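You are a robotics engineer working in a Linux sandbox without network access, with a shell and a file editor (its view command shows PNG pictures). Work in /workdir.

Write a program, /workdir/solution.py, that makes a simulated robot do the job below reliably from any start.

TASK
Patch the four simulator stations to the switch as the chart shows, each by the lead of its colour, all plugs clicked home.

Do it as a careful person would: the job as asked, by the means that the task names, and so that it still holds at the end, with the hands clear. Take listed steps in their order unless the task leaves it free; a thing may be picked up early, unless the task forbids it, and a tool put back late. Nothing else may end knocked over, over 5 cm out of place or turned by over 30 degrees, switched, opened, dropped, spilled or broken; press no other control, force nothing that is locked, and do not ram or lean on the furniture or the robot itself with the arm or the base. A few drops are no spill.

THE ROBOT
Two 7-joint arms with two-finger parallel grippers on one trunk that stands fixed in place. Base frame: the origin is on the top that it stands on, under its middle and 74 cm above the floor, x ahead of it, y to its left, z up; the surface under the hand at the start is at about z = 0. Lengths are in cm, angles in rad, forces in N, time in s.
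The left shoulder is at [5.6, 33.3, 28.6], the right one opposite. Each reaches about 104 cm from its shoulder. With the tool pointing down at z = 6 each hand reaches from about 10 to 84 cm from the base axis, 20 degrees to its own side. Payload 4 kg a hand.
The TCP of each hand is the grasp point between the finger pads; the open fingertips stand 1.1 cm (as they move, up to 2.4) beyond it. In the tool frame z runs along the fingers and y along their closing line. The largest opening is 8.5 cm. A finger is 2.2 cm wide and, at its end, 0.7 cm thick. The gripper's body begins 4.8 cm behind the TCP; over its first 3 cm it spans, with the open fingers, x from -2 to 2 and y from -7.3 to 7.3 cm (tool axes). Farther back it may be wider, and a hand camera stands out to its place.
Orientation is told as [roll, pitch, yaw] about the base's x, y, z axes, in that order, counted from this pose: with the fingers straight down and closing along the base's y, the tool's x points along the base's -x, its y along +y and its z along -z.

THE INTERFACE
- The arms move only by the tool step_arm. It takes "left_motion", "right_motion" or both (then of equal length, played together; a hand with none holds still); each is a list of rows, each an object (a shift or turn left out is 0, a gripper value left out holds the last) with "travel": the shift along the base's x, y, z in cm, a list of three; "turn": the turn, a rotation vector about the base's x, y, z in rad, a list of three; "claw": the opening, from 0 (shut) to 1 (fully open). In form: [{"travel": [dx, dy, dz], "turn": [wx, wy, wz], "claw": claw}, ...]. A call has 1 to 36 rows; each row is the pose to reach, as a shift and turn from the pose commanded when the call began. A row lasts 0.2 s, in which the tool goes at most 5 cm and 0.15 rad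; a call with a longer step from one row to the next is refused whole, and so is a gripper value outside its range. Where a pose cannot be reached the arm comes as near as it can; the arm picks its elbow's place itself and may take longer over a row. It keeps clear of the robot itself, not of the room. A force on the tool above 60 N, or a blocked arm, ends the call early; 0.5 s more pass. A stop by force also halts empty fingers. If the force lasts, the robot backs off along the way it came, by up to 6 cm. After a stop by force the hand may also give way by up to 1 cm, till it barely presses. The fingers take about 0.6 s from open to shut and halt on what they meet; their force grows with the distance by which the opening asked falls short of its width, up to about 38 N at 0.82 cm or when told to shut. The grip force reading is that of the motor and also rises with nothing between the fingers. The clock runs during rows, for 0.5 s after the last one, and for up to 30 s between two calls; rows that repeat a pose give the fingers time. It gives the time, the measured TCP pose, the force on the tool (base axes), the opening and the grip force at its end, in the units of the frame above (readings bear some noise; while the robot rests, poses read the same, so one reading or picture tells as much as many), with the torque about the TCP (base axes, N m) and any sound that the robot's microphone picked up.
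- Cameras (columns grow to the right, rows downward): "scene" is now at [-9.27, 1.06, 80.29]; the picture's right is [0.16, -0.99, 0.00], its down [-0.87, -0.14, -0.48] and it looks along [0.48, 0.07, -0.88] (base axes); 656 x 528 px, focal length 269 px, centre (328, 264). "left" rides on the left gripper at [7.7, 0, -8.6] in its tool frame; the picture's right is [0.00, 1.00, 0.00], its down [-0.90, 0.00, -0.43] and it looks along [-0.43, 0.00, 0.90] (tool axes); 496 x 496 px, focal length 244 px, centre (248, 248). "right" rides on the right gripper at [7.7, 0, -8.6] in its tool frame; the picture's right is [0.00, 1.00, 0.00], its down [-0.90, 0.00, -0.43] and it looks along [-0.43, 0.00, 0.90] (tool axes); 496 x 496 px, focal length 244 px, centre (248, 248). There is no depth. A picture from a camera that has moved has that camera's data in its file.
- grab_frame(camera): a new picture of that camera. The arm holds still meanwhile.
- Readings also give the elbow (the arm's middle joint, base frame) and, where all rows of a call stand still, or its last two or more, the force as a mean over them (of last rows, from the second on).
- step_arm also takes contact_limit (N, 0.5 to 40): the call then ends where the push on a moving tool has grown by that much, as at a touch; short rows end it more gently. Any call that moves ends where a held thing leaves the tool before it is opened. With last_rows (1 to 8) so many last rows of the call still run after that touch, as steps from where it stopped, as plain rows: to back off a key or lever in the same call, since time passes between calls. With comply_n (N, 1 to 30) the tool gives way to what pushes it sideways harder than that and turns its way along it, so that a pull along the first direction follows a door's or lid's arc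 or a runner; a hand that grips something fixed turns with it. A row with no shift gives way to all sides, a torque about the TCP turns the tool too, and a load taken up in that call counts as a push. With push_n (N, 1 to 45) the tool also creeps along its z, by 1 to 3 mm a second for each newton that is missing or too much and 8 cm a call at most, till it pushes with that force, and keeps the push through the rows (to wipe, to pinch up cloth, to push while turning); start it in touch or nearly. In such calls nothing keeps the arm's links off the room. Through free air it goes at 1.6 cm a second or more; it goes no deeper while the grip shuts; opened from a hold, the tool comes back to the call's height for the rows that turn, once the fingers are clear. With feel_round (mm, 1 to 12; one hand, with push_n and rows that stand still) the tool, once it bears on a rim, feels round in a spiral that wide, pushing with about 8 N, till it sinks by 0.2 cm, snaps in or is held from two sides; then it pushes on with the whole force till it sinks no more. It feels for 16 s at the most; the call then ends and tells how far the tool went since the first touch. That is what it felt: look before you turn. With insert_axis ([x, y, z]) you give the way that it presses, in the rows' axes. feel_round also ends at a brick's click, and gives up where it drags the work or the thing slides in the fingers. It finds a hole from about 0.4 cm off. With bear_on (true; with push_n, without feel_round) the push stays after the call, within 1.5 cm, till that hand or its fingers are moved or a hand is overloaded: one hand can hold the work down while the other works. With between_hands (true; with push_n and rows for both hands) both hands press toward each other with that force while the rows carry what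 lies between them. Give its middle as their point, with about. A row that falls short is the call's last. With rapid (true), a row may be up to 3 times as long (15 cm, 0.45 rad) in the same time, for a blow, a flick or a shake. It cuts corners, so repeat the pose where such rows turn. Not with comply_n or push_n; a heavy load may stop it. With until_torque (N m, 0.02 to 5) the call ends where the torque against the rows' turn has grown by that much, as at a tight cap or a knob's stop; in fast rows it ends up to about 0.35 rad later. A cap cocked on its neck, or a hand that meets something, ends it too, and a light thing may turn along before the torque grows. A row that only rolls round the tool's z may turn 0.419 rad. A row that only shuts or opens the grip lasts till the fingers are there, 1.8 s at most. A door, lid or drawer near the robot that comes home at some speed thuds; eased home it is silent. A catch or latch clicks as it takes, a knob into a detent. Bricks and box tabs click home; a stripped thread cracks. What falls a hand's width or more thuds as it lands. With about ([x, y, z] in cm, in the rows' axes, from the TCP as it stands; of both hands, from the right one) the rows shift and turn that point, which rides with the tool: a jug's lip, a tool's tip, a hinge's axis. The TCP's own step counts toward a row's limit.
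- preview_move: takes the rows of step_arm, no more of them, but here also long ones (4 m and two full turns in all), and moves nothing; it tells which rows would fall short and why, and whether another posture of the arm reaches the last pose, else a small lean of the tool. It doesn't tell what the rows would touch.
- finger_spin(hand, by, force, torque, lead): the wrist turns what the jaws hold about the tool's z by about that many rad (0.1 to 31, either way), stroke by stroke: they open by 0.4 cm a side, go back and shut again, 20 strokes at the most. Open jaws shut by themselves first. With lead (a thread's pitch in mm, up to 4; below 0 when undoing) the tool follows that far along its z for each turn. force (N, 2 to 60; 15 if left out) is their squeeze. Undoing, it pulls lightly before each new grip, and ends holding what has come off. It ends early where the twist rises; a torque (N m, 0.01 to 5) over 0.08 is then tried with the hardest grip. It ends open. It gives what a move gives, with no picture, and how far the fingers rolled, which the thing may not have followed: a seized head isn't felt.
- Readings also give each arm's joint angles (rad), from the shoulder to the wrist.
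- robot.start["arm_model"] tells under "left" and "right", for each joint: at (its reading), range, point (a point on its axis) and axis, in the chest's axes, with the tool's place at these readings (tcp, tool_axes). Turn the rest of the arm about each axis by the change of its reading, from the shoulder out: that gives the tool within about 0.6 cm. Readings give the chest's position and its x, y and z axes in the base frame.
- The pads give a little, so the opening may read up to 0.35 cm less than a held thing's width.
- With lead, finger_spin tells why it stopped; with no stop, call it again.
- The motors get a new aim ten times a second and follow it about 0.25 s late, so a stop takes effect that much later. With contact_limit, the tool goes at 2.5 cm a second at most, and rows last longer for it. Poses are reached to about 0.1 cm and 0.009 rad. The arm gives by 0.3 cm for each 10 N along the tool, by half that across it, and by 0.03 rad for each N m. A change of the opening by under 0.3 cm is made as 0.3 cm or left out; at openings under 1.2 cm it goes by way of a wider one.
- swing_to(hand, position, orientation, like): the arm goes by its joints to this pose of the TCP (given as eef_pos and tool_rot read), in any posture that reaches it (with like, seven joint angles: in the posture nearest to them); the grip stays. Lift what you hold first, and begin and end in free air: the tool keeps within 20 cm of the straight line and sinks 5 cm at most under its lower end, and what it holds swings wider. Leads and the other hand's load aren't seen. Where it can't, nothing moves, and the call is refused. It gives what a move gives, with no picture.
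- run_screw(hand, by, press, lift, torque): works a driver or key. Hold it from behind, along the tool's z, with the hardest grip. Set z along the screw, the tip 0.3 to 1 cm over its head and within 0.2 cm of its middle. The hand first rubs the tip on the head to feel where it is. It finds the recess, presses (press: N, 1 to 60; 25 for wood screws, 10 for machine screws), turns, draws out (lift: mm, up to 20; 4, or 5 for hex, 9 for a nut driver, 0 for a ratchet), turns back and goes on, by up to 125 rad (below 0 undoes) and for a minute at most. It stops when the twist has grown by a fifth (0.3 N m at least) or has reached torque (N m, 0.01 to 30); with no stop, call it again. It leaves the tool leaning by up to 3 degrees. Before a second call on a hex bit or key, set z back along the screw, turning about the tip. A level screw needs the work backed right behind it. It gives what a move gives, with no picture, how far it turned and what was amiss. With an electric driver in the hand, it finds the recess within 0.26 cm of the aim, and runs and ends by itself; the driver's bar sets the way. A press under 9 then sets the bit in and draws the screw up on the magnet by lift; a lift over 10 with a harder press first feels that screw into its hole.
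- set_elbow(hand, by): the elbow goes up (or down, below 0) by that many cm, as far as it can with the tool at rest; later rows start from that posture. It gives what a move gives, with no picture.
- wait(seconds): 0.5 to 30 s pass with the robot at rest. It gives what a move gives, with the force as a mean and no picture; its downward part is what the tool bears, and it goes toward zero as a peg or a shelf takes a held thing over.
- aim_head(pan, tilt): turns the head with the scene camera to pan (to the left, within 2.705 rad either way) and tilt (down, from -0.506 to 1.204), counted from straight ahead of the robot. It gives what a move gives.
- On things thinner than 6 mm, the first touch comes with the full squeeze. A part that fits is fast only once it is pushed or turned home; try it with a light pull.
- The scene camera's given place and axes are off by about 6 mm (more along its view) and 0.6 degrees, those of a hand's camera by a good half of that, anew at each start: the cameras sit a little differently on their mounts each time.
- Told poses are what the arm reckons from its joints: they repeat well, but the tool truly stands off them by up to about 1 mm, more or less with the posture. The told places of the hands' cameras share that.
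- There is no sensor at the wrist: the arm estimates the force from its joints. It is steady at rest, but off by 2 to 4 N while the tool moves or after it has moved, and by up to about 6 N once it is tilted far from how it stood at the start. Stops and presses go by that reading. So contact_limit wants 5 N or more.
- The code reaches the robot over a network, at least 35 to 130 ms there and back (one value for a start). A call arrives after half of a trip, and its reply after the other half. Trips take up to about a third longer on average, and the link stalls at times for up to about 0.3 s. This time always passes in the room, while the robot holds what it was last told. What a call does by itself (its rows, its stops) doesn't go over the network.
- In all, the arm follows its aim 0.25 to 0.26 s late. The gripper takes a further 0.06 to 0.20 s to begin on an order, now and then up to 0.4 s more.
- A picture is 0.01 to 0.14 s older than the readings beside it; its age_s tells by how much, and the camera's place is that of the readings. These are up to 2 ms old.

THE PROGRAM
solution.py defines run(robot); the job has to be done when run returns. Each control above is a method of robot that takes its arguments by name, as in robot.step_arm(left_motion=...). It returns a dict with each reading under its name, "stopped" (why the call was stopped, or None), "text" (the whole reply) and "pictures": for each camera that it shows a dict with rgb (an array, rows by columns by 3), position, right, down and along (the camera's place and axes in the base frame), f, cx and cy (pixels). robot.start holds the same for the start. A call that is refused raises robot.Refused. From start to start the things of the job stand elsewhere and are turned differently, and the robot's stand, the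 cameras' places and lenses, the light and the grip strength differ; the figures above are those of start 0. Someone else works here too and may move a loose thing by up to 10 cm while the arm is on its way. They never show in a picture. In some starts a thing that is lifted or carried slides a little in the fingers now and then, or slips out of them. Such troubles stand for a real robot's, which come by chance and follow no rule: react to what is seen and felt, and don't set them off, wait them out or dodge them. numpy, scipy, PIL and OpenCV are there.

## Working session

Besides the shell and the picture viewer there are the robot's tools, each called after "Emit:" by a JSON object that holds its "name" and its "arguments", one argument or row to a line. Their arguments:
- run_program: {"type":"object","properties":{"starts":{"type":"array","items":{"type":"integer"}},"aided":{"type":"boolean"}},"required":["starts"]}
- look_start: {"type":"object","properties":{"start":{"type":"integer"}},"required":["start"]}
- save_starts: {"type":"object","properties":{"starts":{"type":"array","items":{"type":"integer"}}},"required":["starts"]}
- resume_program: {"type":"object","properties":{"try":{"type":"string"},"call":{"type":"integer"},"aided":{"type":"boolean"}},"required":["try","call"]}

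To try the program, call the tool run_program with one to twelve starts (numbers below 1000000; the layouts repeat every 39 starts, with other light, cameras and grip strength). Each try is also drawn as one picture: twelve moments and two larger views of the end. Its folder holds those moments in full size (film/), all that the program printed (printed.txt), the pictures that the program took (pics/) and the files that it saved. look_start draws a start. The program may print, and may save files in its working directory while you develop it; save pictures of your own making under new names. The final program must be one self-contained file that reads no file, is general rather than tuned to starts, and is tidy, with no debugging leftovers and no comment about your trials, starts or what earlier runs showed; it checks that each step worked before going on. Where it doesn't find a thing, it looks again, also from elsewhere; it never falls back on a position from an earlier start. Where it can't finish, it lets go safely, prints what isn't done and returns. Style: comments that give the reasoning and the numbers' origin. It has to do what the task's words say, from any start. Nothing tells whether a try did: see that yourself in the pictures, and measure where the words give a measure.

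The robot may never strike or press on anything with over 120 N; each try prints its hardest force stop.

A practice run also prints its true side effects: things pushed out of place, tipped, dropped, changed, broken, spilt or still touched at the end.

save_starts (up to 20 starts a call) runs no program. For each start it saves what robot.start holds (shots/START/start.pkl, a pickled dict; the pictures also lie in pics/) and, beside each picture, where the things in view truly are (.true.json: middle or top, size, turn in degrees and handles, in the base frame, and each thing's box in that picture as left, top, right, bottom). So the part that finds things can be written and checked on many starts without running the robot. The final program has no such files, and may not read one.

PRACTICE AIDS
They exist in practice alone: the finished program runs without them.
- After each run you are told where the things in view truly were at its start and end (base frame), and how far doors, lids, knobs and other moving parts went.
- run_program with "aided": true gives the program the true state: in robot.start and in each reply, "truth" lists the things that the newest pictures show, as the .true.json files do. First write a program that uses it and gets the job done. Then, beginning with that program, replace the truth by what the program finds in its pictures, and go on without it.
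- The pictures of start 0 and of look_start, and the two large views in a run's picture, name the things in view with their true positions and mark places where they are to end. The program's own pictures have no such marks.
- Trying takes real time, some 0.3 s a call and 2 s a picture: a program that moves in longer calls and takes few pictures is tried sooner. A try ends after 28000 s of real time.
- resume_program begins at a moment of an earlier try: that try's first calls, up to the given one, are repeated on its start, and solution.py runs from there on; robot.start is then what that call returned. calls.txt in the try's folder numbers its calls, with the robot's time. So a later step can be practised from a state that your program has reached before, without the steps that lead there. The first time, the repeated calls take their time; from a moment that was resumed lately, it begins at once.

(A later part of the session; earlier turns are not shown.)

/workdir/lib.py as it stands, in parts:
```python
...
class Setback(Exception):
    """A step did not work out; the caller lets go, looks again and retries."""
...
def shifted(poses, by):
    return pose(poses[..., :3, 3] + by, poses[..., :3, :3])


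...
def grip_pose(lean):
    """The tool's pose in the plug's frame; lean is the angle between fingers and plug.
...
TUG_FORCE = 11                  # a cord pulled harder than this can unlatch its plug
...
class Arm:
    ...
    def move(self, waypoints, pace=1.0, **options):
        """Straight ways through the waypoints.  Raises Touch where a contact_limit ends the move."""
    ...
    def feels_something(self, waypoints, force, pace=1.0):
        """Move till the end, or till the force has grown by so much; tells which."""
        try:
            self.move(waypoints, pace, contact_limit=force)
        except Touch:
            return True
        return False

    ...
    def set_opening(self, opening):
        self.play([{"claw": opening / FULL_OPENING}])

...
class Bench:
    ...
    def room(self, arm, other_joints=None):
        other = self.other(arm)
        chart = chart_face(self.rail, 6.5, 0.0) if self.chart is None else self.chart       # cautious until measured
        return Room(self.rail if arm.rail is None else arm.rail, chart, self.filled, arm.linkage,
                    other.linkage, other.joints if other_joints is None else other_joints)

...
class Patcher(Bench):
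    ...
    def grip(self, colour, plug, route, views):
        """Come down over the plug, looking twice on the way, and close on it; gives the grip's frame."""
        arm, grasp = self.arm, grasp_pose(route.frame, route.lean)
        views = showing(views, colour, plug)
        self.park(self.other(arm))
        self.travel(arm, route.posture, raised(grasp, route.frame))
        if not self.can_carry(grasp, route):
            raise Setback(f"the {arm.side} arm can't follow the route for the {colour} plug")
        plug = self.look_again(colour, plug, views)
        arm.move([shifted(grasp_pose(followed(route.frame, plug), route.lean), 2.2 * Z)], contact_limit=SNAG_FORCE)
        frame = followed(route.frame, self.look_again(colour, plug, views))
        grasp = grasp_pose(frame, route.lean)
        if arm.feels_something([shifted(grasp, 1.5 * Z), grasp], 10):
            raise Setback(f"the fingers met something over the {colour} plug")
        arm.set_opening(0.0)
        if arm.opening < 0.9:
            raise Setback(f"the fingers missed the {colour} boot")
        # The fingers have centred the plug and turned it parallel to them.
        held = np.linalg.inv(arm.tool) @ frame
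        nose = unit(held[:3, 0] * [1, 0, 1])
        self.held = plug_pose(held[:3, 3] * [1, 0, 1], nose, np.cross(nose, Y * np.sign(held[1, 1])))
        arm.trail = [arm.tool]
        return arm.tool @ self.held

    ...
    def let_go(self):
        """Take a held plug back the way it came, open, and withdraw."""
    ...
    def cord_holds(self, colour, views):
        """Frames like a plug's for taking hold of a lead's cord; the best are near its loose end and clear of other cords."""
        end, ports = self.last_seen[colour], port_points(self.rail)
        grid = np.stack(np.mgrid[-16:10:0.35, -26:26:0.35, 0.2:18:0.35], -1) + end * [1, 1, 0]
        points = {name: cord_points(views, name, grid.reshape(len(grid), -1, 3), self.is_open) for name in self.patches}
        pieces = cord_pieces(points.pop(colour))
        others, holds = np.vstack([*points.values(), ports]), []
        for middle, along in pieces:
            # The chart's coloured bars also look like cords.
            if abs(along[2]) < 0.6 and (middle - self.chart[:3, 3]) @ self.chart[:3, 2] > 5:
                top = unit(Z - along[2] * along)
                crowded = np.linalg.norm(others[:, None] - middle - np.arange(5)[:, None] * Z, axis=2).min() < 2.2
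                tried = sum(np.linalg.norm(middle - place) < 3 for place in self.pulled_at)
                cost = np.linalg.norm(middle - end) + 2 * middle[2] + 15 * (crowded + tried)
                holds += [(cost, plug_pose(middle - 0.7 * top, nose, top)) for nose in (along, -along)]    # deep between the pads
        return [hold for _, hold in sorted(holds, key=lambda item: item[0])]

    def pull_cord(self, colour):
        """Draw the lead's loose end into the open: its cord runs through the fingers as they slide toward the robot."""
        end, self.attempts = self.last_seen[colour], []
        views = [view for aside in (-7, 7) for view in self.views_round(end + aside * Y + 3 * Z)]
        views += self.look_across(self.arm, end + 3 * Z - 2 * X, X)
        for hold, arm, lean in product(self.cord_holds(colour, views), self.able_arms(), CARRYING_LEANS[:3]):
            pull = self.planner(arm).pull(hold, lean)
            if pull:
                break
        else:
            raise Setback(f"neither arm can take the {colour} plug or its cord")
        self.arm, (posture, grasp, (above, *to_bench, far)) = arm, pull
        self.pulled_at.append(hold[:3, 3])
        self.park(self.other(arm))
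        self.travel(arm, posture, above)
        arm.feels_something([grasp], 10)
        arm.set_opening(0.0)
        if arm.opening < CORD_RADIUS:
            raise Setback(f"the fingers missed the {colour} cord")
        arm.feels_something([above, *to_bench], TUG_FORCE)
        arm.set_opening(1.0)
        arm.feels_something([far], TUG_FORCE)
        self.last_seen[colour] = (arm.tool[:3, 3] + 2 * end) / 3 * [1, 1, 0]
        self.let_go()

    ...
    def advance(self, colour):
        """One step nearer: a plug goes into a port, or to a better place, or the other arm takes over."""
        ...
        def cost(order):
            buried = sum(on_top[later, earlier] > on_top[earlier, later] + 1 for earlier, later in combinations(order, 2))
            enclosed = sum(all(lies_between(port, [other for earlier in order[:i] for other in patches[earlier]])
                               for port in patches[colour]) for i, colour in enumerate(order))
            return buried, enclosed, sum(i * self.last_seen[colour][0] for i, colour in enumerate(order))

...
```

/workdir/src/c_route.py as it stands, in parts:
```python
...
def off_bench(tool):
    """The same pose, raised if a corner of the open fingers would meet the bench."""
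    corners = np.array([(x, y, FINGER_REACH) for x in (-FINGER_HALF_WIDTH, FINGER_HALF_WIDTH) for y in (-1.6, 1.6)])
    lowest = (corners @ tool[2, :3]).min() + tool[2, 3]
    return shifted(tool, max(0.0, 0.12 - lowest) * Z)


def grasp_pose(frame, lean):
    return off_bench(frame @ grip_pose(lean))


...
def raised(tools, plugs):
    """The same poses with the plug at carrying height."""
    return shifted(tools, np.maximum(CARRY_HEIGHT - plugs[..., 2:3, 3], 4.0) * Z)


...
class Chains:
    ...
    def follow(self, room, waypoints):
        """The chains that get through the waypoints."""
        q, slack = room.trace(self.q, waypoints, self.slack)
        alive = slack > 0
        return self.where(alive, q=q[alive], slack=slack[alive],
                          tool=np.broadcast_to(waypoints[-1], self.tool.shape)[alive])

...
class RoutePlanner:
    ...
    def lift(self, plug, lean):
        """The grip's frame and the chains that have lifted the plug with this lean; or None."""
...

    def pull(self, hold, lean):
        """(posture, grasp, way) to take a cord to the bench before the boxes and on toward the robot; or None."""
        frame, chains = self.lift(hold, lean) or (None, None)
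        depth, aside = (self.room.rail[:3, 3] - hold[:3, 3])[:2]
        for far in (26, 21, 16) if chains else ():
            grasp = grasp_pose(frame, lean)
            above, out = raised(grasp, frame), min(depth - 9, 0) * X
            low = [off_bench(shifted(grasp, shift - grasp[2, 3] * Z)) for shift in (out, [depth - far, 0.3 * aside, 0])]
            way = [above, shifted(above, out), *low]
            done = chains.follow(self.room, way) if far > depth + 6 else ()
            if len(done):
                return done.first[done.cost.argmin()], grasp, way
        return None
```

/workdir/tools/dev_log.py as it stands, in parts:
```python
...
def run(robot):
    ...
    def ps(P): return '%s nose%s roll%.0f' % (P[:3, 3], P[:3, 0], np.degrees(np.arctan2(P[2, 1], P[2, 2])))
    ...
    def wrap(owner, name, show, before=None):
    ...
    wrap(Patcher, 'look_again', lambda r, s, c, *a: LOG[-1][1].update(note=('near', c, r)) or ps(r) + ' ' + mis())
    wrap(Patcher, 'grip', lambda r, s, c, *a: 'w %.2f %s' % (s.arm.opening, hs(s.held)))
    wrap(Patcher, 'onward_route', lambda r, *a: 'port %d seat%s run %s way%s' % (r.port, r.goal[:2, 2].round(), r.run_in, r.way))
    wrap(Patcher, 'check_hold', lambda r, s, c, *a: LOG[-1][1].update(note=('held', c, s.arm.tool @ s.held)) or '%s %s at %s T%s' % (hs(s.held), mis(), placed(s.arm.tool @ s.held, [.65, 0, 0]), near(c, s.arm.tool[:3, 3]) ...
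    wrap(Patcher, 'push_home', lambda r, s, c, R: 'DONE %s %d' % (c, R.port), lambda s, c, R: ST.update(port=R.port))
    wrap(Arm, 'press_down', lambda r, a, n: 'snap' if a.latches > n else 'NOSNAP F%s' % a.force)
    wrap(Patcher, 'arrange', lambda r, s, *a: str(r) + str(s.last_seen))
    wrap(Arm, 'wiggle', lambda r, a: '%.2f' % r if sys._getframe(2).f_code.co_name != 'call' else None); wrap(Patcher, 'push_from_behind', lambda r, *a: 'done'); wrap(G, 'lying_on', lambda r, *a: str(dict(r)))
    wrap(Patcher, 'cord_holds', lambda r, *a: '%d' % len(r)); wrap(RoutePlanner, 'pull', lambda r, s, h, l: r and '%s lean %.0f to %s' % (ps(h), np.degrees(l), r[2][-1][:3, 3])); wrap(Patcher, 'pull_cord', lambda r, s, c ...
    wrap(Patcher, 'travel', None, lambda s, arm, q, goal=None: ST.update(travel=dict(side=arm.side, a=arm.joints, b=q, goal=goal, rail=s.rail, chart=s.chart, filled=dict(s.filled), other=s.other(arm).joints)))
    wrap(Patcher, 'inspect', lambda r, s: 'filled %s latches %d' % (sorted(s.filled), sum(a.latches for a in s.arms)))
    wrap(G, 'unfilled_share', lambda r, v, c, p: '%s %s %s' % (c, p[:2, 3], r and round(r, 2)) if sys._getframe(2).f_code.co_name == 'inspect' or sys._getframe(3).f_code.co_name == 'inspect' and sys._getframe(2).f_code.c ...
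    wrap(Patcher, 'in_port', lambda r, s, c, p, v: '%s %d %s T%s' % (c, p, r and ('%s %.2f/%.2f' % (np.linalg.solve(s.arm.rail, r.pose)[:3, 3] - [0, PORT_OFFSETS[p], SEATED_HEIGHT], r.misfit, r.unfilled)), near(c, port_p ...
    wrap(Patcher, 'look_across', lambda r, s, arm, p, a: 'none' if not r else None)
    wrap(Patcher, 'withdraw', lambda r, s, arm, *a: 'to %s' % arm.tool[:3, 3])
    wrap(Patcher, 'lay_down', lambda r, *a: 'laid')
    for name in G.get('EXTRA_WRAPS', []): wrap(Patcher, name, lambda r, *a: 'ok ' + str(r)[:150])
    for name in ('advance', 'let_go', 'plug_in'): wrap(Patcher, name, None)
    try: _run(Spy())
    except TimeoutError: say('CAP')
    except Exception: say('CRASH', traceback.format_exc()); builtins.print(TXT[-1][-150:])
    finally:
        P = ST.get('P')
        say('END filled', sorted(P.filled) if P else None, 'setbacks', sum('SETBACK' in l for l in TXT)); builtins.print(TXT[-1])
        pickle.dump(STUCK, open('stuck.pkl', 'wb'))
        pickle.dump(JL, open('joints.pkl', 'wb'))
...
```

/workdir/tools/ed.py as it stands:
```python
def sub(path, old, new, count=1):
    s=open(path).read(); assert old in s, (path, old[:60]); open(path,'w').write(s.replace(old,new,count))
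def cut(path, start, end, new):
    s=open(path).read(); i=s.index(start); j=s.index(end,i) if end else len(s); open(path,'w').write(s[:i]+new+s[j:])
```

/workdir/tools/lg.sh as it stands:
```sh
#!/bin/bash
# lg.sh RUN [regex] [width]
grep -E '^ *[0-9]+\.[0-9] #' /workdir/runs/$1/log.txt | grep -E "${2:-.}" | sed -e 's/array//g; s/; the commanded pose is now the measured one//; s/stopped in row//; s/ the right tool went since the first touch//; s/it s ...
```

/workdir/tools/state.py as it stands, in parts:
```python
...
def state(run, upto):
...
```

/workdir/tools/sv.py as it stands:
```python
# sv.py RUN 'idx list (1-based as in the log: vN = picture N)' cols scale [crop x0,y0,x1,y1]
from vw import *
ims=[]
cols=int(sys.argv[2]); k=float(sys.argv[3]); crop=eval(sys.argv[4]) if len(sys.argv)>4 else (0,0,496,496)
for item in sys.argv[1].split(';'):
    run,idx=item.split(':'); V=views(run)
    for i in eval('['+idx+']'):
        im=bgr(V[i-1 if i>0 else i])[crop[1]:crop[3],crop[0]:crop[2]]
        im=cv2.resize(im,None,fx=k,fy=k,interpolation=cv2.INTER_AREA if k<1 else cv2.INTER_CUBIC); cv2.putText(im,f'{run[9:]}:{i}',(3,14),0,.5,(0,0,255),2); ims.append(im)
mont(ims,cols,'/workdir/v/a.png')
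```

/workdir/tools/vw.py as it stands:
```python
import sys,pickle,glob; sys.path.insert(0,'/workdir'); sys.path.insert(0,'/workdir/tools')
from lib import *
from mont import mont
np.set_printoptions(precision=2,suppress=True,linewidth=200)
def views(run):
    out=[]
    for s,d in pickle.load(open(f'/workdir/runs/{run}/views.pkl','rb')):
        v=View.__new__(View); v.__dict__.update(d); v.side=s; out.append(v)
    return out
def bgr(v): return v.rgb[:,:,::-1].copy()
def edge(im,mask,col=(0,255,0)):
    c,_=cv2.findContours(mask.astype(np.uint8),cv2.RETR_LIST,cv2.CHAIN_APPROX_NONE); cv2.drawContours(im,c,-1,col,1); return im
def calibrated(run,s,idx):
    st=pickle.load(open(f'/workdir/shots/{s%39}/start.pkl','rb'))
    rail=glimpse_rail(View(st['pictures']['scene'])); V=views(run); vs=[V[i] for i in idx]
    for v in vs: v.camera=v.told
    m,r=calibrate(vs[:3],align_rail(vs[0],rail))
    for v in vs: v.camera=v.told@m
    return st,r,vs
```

Emit:
{"name": "resume_program", "arguments": {
  "try": "024_start8",
  "call": 112,
  "aided": true
}}

```text
start 8: the program ran to its end; ended at 518 s after 119 calls; force stops 0; side effects: none; picture: runs/029_start8/film.png
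truly, at the start (base frame, cm): red patch lead middle [34.3, 32.0, 0.3]; red network plug middle [31.1, 18.7, 0.7], turned 175.0 degrees; red network plug middle [35.3, 18.4, 0.7], turned 175.0 degrees; yellow patch lead middle [32.5, -9.5, 0.3]; yellow network plug middle [29.8, 4.0, 0.7], turned 3.0 degrees; yellow network plug middle [34.0, 4.2, 0.7], turned 3.0 degrees; green patch lead middle [19.8, 28.7, 0.3]; green network plug middle [21.9, 15.2, 0.7], turned -162.0 degrees; green network plug middle [25.9, 16.5, 0.7], turned -162.0 degrees; purple patch lead middle [26.2, -1.3, 0.3]; purple network plug middle [27.0, 10.1, 0.7], turned 15.0 degrees; purple network plug middle [31.0, 11.2, 0.7], turned 15.0 degrees; patch chart middle [61.1, 15.4, 13.3], turned -89.0 degrees
truly, at the end (base frame, cm): red patch lead middle [37.7, 31.4, 3.3]; red network plug middle [41.6, 22.9, 7.0], turned -90.0 degrees; red network plug middle [29.5, 21.8, 0.7], turned 131.0 degrees; yellow patch lead middle [32.5, -9.5, 0.3]; yellow network plug middle [29.8, 4.0, 0.7], turned 3.0 degrees; yellow network plug middle [34.0, 4.2, 0.7], turned 3.0 degrees; green patch lead middle [18.0, 28.1, 0.3]; green network plug middle [21.9, 15.2, 0.7], turned -160.0 degrees; green network plug middle [25.9, 16.6, 0.7], turned -150.0 degrees; purple patch lead middle [26.2, -1.3, 0.3]; purple network plug middle [27.0, 10.1, 0.7], turned 15.0 degrees; purple network plug middle [31.0, 11.2, 0.7], turned 15.0 degrees; patch chart middle [61.1, 15.4, 13.3], turned -89.0 degrees
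 517.6 #119 v27 END filled [2] setbacks 1
```

```bash
cd /workdir; tools/lg.sh 029_start8 . 220 | grep -v look_again; cd tools; python sv.py '029_start8:4,8,9,11,25,27' 3 1.0
```

```text
 242.4 #9 v3 look_for red right ['[38.93 16.36 0.97] nose[-0.02 -1. -0.01] roll88'] T[(([38.9, 15.6, 1. ]), 172, 90, 1.7)] (2.2s)
 242.4 #9 v3 way_to_port none
 242.4 #9 v3 way_to_spot none
 273.1 #26 v9 cord_holds 16 (1.3s)
 273.1 #26 v9 pull [35.15 36.09 6.1 ] nose[ 0.24 -0.78 0.57] roll-0 lean 62 to [20.03 32.21 2.19]
 309.6 #37 v9 withdraw to [17.28 40.97 10.31]
 309.6 #37 v9 pull_cord pulled T[(([41.7, 22.9, 6.8]), -90, 2, 8.6), (([38.9, 15.6, 1. ]), 172, 90, 1.7)] (2.2s)
 323.0 #44 v12 look_for red left ['[37.45 21.6 0.72] nose[ 0. -1. -0.] roll90'] T[(([37.3, 20.9, 0.8]), 177, 90, 1.6)] (1.5s)
 323.0 #44 v12 way_to_port none
 323.0 #44 v12 way_to_spot none
 345.9 #57 v17 cord_holds 2 (1.5s)
 345.9 #57 v17 pull [35.9 29.63 6.91] nose[ 0.55 -0.79 0.28] roll0 lean 100 to [20.53 25.72 2.62]
 388.0 #69 v17 step_arm {'contact_limit': 11} 5 (right hand): TOUCH[] ['F[ 3.6 -2.6 1.7] at[33.73 29.43 9.85] w0.24']
 401.0 #73 v17 PRINT the right arm fell short of its way
 401.0 #73 v17 pull_cord pulled T[(([41.6, 22.9, 6.9]), -90, 4, 8.8), (([37.3, 20.9, 0.8]), 177, 90, 1.6)] (2.7s)
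 424.2 #83 v20 look_for red right ['[37.18 19.19 0.63] nose[-0.05 -1. 0. ] roll-0'] T[(([41.6, 22.9, 7. ]), -90, 4, 8.9), (([37.1, 18.5, 0.7]), 176, 90, 1.3)] (2.1s)
 424.2 #83 v20 way_to_port right plug[37. 19.] port 5 lean 70 roll 0.41 cost 16.8 [-1. -0.] way[-1.44 -0.7 ]
 424.2 #83 v20 way_to_spot right plug[37. 19.] port None lean 80 roll 0.41 cost 10.6 [30.18 22.25 0.65] nose[-0.71 -0.71 0. ] roll0 way[-0.7 0. ] (1.4s)
 445.2 #92 v22 SETBACK in grip : the fingers missed the red boot mis 0.13/0.07
 448.7 #94 v22 PRINT the right arm fell short of its way
 461.8 #101 v25 look_for red right ['[37.21 19.17 0.66] nose[-0.08 -1. -0. ] roll0'] T[(([41.6, 22.9, 7. ]), -90, 4, 8.9), (([37.1, 18.5, 0.7]), 174, 90, 1.3)] (2.0s)
 461.8 #101 v25 way_to_port right plug[37. 19.] port 5 lean 70 roll 0.41 cost 22.9 [-1. -0.] way[-1.41 0. ]
 461.8 #101 v25 way_to_spot right plug[37. 19.] port None lean 80 roll 0.41 cost 12.9 [30.18 22.25 0.65] nose[-0.71 -0.71 0. ] roll0 way[-0.66 0. ] (1.4s)
 495.4 #113 v27 grip w 1.49 tip[-0.04 -0. 0.32] lean79.9 (2.3s)
 517.6 #119 v27 withdraw to [23.92 22.57 16.78]
 517.6 #119 v27 lay_down laid
 517.6 #119 v27 END filled [2] setbacks 1
```

View /workdir/v/a.png

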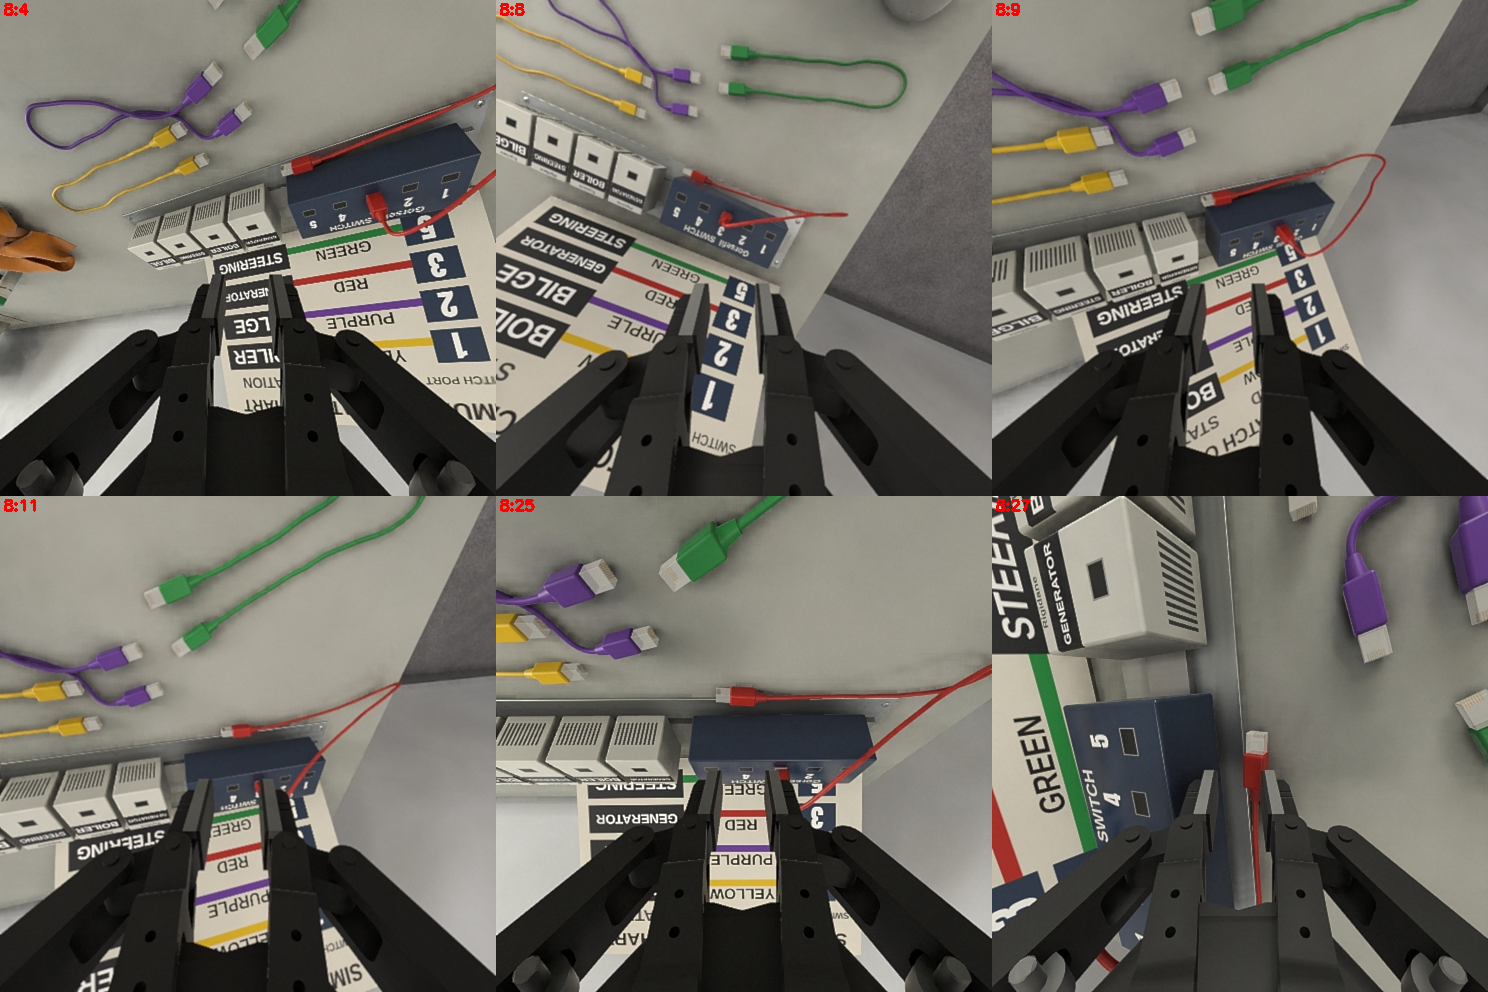

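```bash
cd /workdir; cat > /tmp/e3.py <<'E'
from ed import *
J='src/i_job.py'; C='src/c_route.py'
cut(C,"    def pull(self",None,'''    def pull(self, hold, lean, y):
        """(posture, way): down over a cord, with it to the bench before the boxes, and toward the robot to some y; or None."""
        frame, chains = self.lift(hold, lean) or (None, None)
        depth = self.room.rail[0, 3] - hold[0, 3]
        for far in (26, 21, 16) if chains else ():
            grasp, out = grasp_pose(frame, lean), min(depth - 9, 0) * X
            low = [off_bench(shifted(grasp, shift - grasp[2, 3] * Z)) for shift in (out, [depth - far, y - hold[1, 3], 0])]
            way = [raised(grasp, frame), grasp, shifted(grasp, out), *low]
            done = chains.follow(self.room, way) if far > depth + 6 else ()
            if len(done):
                return done.first[done.cost.argmin()], way
        return None
''')
sub(J,"middle - 0.7 * top","middle - 2 * top")
sub(J,"pull(hold, lean)","pull(hold, lean, end[1])")
sub(J,"(posture, grasp, (above, *to_bench, far)) = arm, pull","(posture, (above, grasp, *way)) = arm, pull")
sub(J,'''        arm.feels_something([above, *to_bench], TUG_FORCE)
        arm.set_opening(1.0)
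        arm.feels_something([far], TUG_FORCE)
''','''        arm.set_opening(1.0)            # too narrow for a boot
        arm.feels_something(way, TUG_FORCE)
''')
sub(J,'''        arm.set_opening(0.0)
        if arm.opening < 0.9:
            raise Setback(f"the fingers missed the {colour} boot")''','''        too_high = (grasp - frame @ grip_pose(route.lean))[2, 3]
        if too_high > 0.15:             # a rolled hand can go lower as its low finger closes in
            arm.set_opening(1.8)
            arm.move([shifted(grasp, -min(too_high, 0.35) * Z)])
        arm.set_opening(0.0)
        if arm.opening < 0.9:
            raise Setback(f"the fingers missed the {colour} boot")''')
L='tools/dev_log.py'
sub(L,"lambda r, s, h, l: r and '%s lean %.0f to %s' % (ps(h), np.degrees(l), r[2][-1][:3, 3])","lambda r, s, h, l, y: r and '%s lean %.0f to %s' % (ps(h), np.degrees(l), r[1][-1][:3, 3])")
sub(L,"    for name in ('advance', 'let_go', 'plug_in')","    wrap(Patcher, 'back_away', None)\n    for name in ('advance', 'let_go', 'plug_in')")
E
PYTHONPATH=tools python /tmp/e3.py && tools/build.sh tools/dev_log.py; tools/lg.sh 024_start9 "look_for red|NEITHER|neither" 200 | tail -3;  tools/lg.sh 024_start7 "SETBACK" 100 | tail -5; cat > tools/res.sh <<'E'
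#!/bin/bash
# res.sh RUN CALL colour 'x,y,z' steps
cd /workdir; tools/build.sh; cd tools; python state.py $1 $2 "P.last_seen['$3']=np.array([$4])
n=len(P.filled)
for i in range($5):
    try: P.advance('$3')
    except Setback as e: print(e); P.let_go()
    if len(P.filled)>n: break"; cd ..; cat lib.py tools/dev_log.py tools/x_resume.py | sed 's/CAP = [0-9]*/CAP = 9000/' > solution.py; python -m py_compile solution.py
E
chmod +x tools/res.sh; tools/res.sh 024_start8 112 red 39,16,.7 3
```

```text
 429.2 #199 v49 look_for red left ['[37.09 18.73 0.71] nose[ 0.12 -0.99 -0. ] roll90'] T[(([37.2, 18. , 0.7]), -162, 90, 1.4)] (1.7s)
1216.5 #572 v133 look_for red left ['[40.72 12.16 2.68] nose[-0.7 -0.2 -0.69] roll12'] T[(([40.5, 12. , 2. ]), -180, 47, 3.8)]
1216.5 #572 v133 SETBACK in advance : neither arm can take the red plug mis 0.13/0.07
 980.3 #457 v103 SETBACK in advance : neither arm can take the yellow plug mis 0.30/0.25
1031.1 #488 v115 SETBACK in advance : neither arm can take the yellow plug mis 0.30/0.17
1115.3 #533 v128 SETBACK in grip : the fingers missed the yellow boot mis 0.23/0.13
1180.1 #563 v138 SETBACK in advance : neither arm can take the yellow plug mis 0.33/0.19
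1224.0 #592 v150 SETBACK in advance : neither arm can take the yellow plug mis 0.26/0.17
```

Emit:
{"name": "resume_program", "arguments": {
  "try": "024_start8",
  "call": 112,
  "aided": true
}}

```text
start 8: the program ran to its end; ended at 415 s after 86 calls; force stops 0; side effects: none; picture: runs/030_start8/film.png
truly, at the start (base frame, cm): red patch lead middle [34.3, 32.0, 0.3]; red network plug middle [31.1, 18.7, 0.7], turned 175.0 degrees; red network plug middle [35.3, 18.4, 0.7], turned 175.0 degrees; yellow patch lead middle [32.5, -9.5, 0.3]; yellow network plug middle [29.8, 4.0, 0.7], turned 3.0 degrees; yellow network plug middle [34.0, 4.2, 0.7], turned 3.0 degrees; green patch lead middle [19.8, 28.7, 0.3]; green network plug middle [21.9, 15.2, 0.7], turned -162.0 degrees; green network plug middle [25.9, 16.5, 0.7], turned -162.0 degrees; purple patch lead middle [26.2, -1.3, 0.3]; purple network plug middle [27.0, 10.1, 0.7], turned 15.0 degrees; purple network plug middle [31.0, 11.2, 0.7], turned 15.0 degrees; patch chart middle [61.1, 15.4, 13.3], turned -89.0 degrees
truly, at the end (base frame, cm): red patch lead middle [38.2, 18.1, 7.1]; red network plug middle [41.6, 22.8, 7.0], turned -90.0 degrees; red network plug middle [41.7, 8.8, 6.8], turned 91.0 degrees; yellow patch lead middle [32.5, -9.5, 0.3]; yellow network plug middle [29.8, 4.0, 0.7], turned 3.0 degrees; yellow network plug middle [34.0, 4.2, 0.7], turned 3.0 degrees; green patch lead middle [15.9, 24.8, 0.3]; green network plug middle [21.7, 13.8, 0.7], turned -135.0 degrees; green network plug middle [24.2, 13.1, 0.7], turned -148.0 degrees; purple patch lead middle [26.2, -1.3, 0.3]; purple network plug middle [26.7, 10.0, 0.7], turned 18.0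 degrees; purple network plug middle [31.0, 11.2, 0.7], turned 15.0 degrees; patch chart middle [61.1, 15.4, 13.3], turned -89.0 degrees
 414.7 #86 v18 END filled [2, 5] setbacks 0
```

```bash
cd /workdir; tools/lg.sh 030_start8 . 220 | grep -v look_again
```

```text
 242.5 #9 v3 look_for red right ['[38.9 16.35 1. ] nose[-0.01 -1. -0. ] roll88'] T[(([38.9, 15.6, 1. ]), 172, 90, 1.7)] (2.1s)
 242.5 #9 v3 way_to_port none
 242.5 #9 v3 way_to_spot none
 272.4 #26 v9 cord_holds 8 (1.4s)
 272.4 #26 v9 pull [35.74 34.47 5.62] nose[-0.3 0.82 -0.48] roll0 lean 62 to [15.33 16.37 2.7 ]
 318.1 #39 v9 step_arm {'contact_limit': 11} 12 (right hand): TOUCH[] ['F[ 4.6 -1. 1. ] at[19.77 20.11 2.94] w1.15']
 326.9 #42 v9 withdraw to [19.71 20.13 16.29]
 326.9 #42 v9 pull_cord pulled T[(([41.7, 22.9, 6.8]), -90, 2, 8.6), (([38.9, 15.6, 1. ]), 172, 90, 1.7)] (2.8s)
 344.2 #52 v14 look_for red right ['[33.57 15.44 0.66] nose[-0.38 -0.93 -0. ] roll0'] T[(([41.6, 22.7, 7. ]), -90, 4, 8.9), (([33.3, 14.8, 0.7]), 156, 90, 1.3)] (4.6s)
 344.2 #52 v14 way_to_port right plug[34. 15.] port 5 lean 70 roll 0.00 cost 10.5 [-1. -0.] way[-1.18 -0.7 ] (1.7s)
 367.6 #60 v16 grip w 1.39 tip[-0.01 -0. 0.07] lean70.3 (1.6s)
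 367.6 #61 v16 onward_route port 5 seat[-1. -0.] run 4.0 way[-1.15 -0.7 ]
 371.8 #63 v17 check_hold tip[-0.05 -0.05 0.07] lean70.2 mis 0.07/0.04 at [33.35 14.7 9.14] T[(([33.4, 14.7, 9.2]), 157, 90, 9.9)]
 376.8 #65 v18 check_hold tip[-0. -0.02 0.07] lean70.2 mis 0.09/0.04 at [37.71 8.83 8.47] T[(([37.7, 8.8, 8.5]), 90, 1, 10.4)]
 388.8 #67 v18 step_arm FEEL 5 (right hand): sank ['the right tool went since the first touch: [-0.2, -0.11, -0.6]'] ['F[1.3 0. 3.6] at[39.17 8.73 8.46] w1.39']
 391.9 #70 v18 SEAT est [-0.14 -0.04 0.37] wiggle 0.09
 402.9 #81 v18 step_arm {} None ['heard: snap'] ['F[ 1.5 -6.8 41. ] at[39.23 8.77 7.89] w1.39']
 403.9 #82 v18 press_down snap
 403.9 #82 v18 push_home DONE red 5
 414.7 #86 v18 withdraw to [29.13 10.88 18.03]
 414.7 #86 v18 END filled [2, 5] setbacks 0
```

```bash
cd /workdir; ls; wc -l src/*.py; ls tools; ls -d tries/* 2>/dev/null | tail -20
```

```text
__pycache__
lib.py
old
pics
rough.pkl
runs
shots
solution.py
src
start0
tools
v
   121 src/a_head.py
   229 src/b_plan.py
   234 src/c_route.py
   226 src/d_arm.py
   105 src/e_rail.py
   107 src/f_chart.py
   208 src/g_plug.py
   189 src/h_bench.py
   536 src/i_job.py
  1955 total
att.py
base.py
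build.sh
ctx.sh
dbg.py
dev_gather.py
dev_log.py
dev_x.py
ed.py
fitik.py
fs.py
geo.py
ins.py
ins2.py
kin.py
lg.sh
mont.py
res.sh
sb.py
show.py
state.py
sv.py
t10.py
t11.py
t12.py
t13.py
t14.py
t15.py
t16.py
t17.py
t18.py
t19.py
t2.py
t20.py
t21.py
t22.py
t23.py
t23w.py
t24.py
t25.py
t3.py
t30.py
t31.py
t32.py
t33.py
t34.py
t35.py
t4.py
t5.py
t6.py
t7.py
t8.py
t9.py
test_plan.py
vw.py
x1.py
x2.py
x3.py
x_head.py
x_resume.py
```

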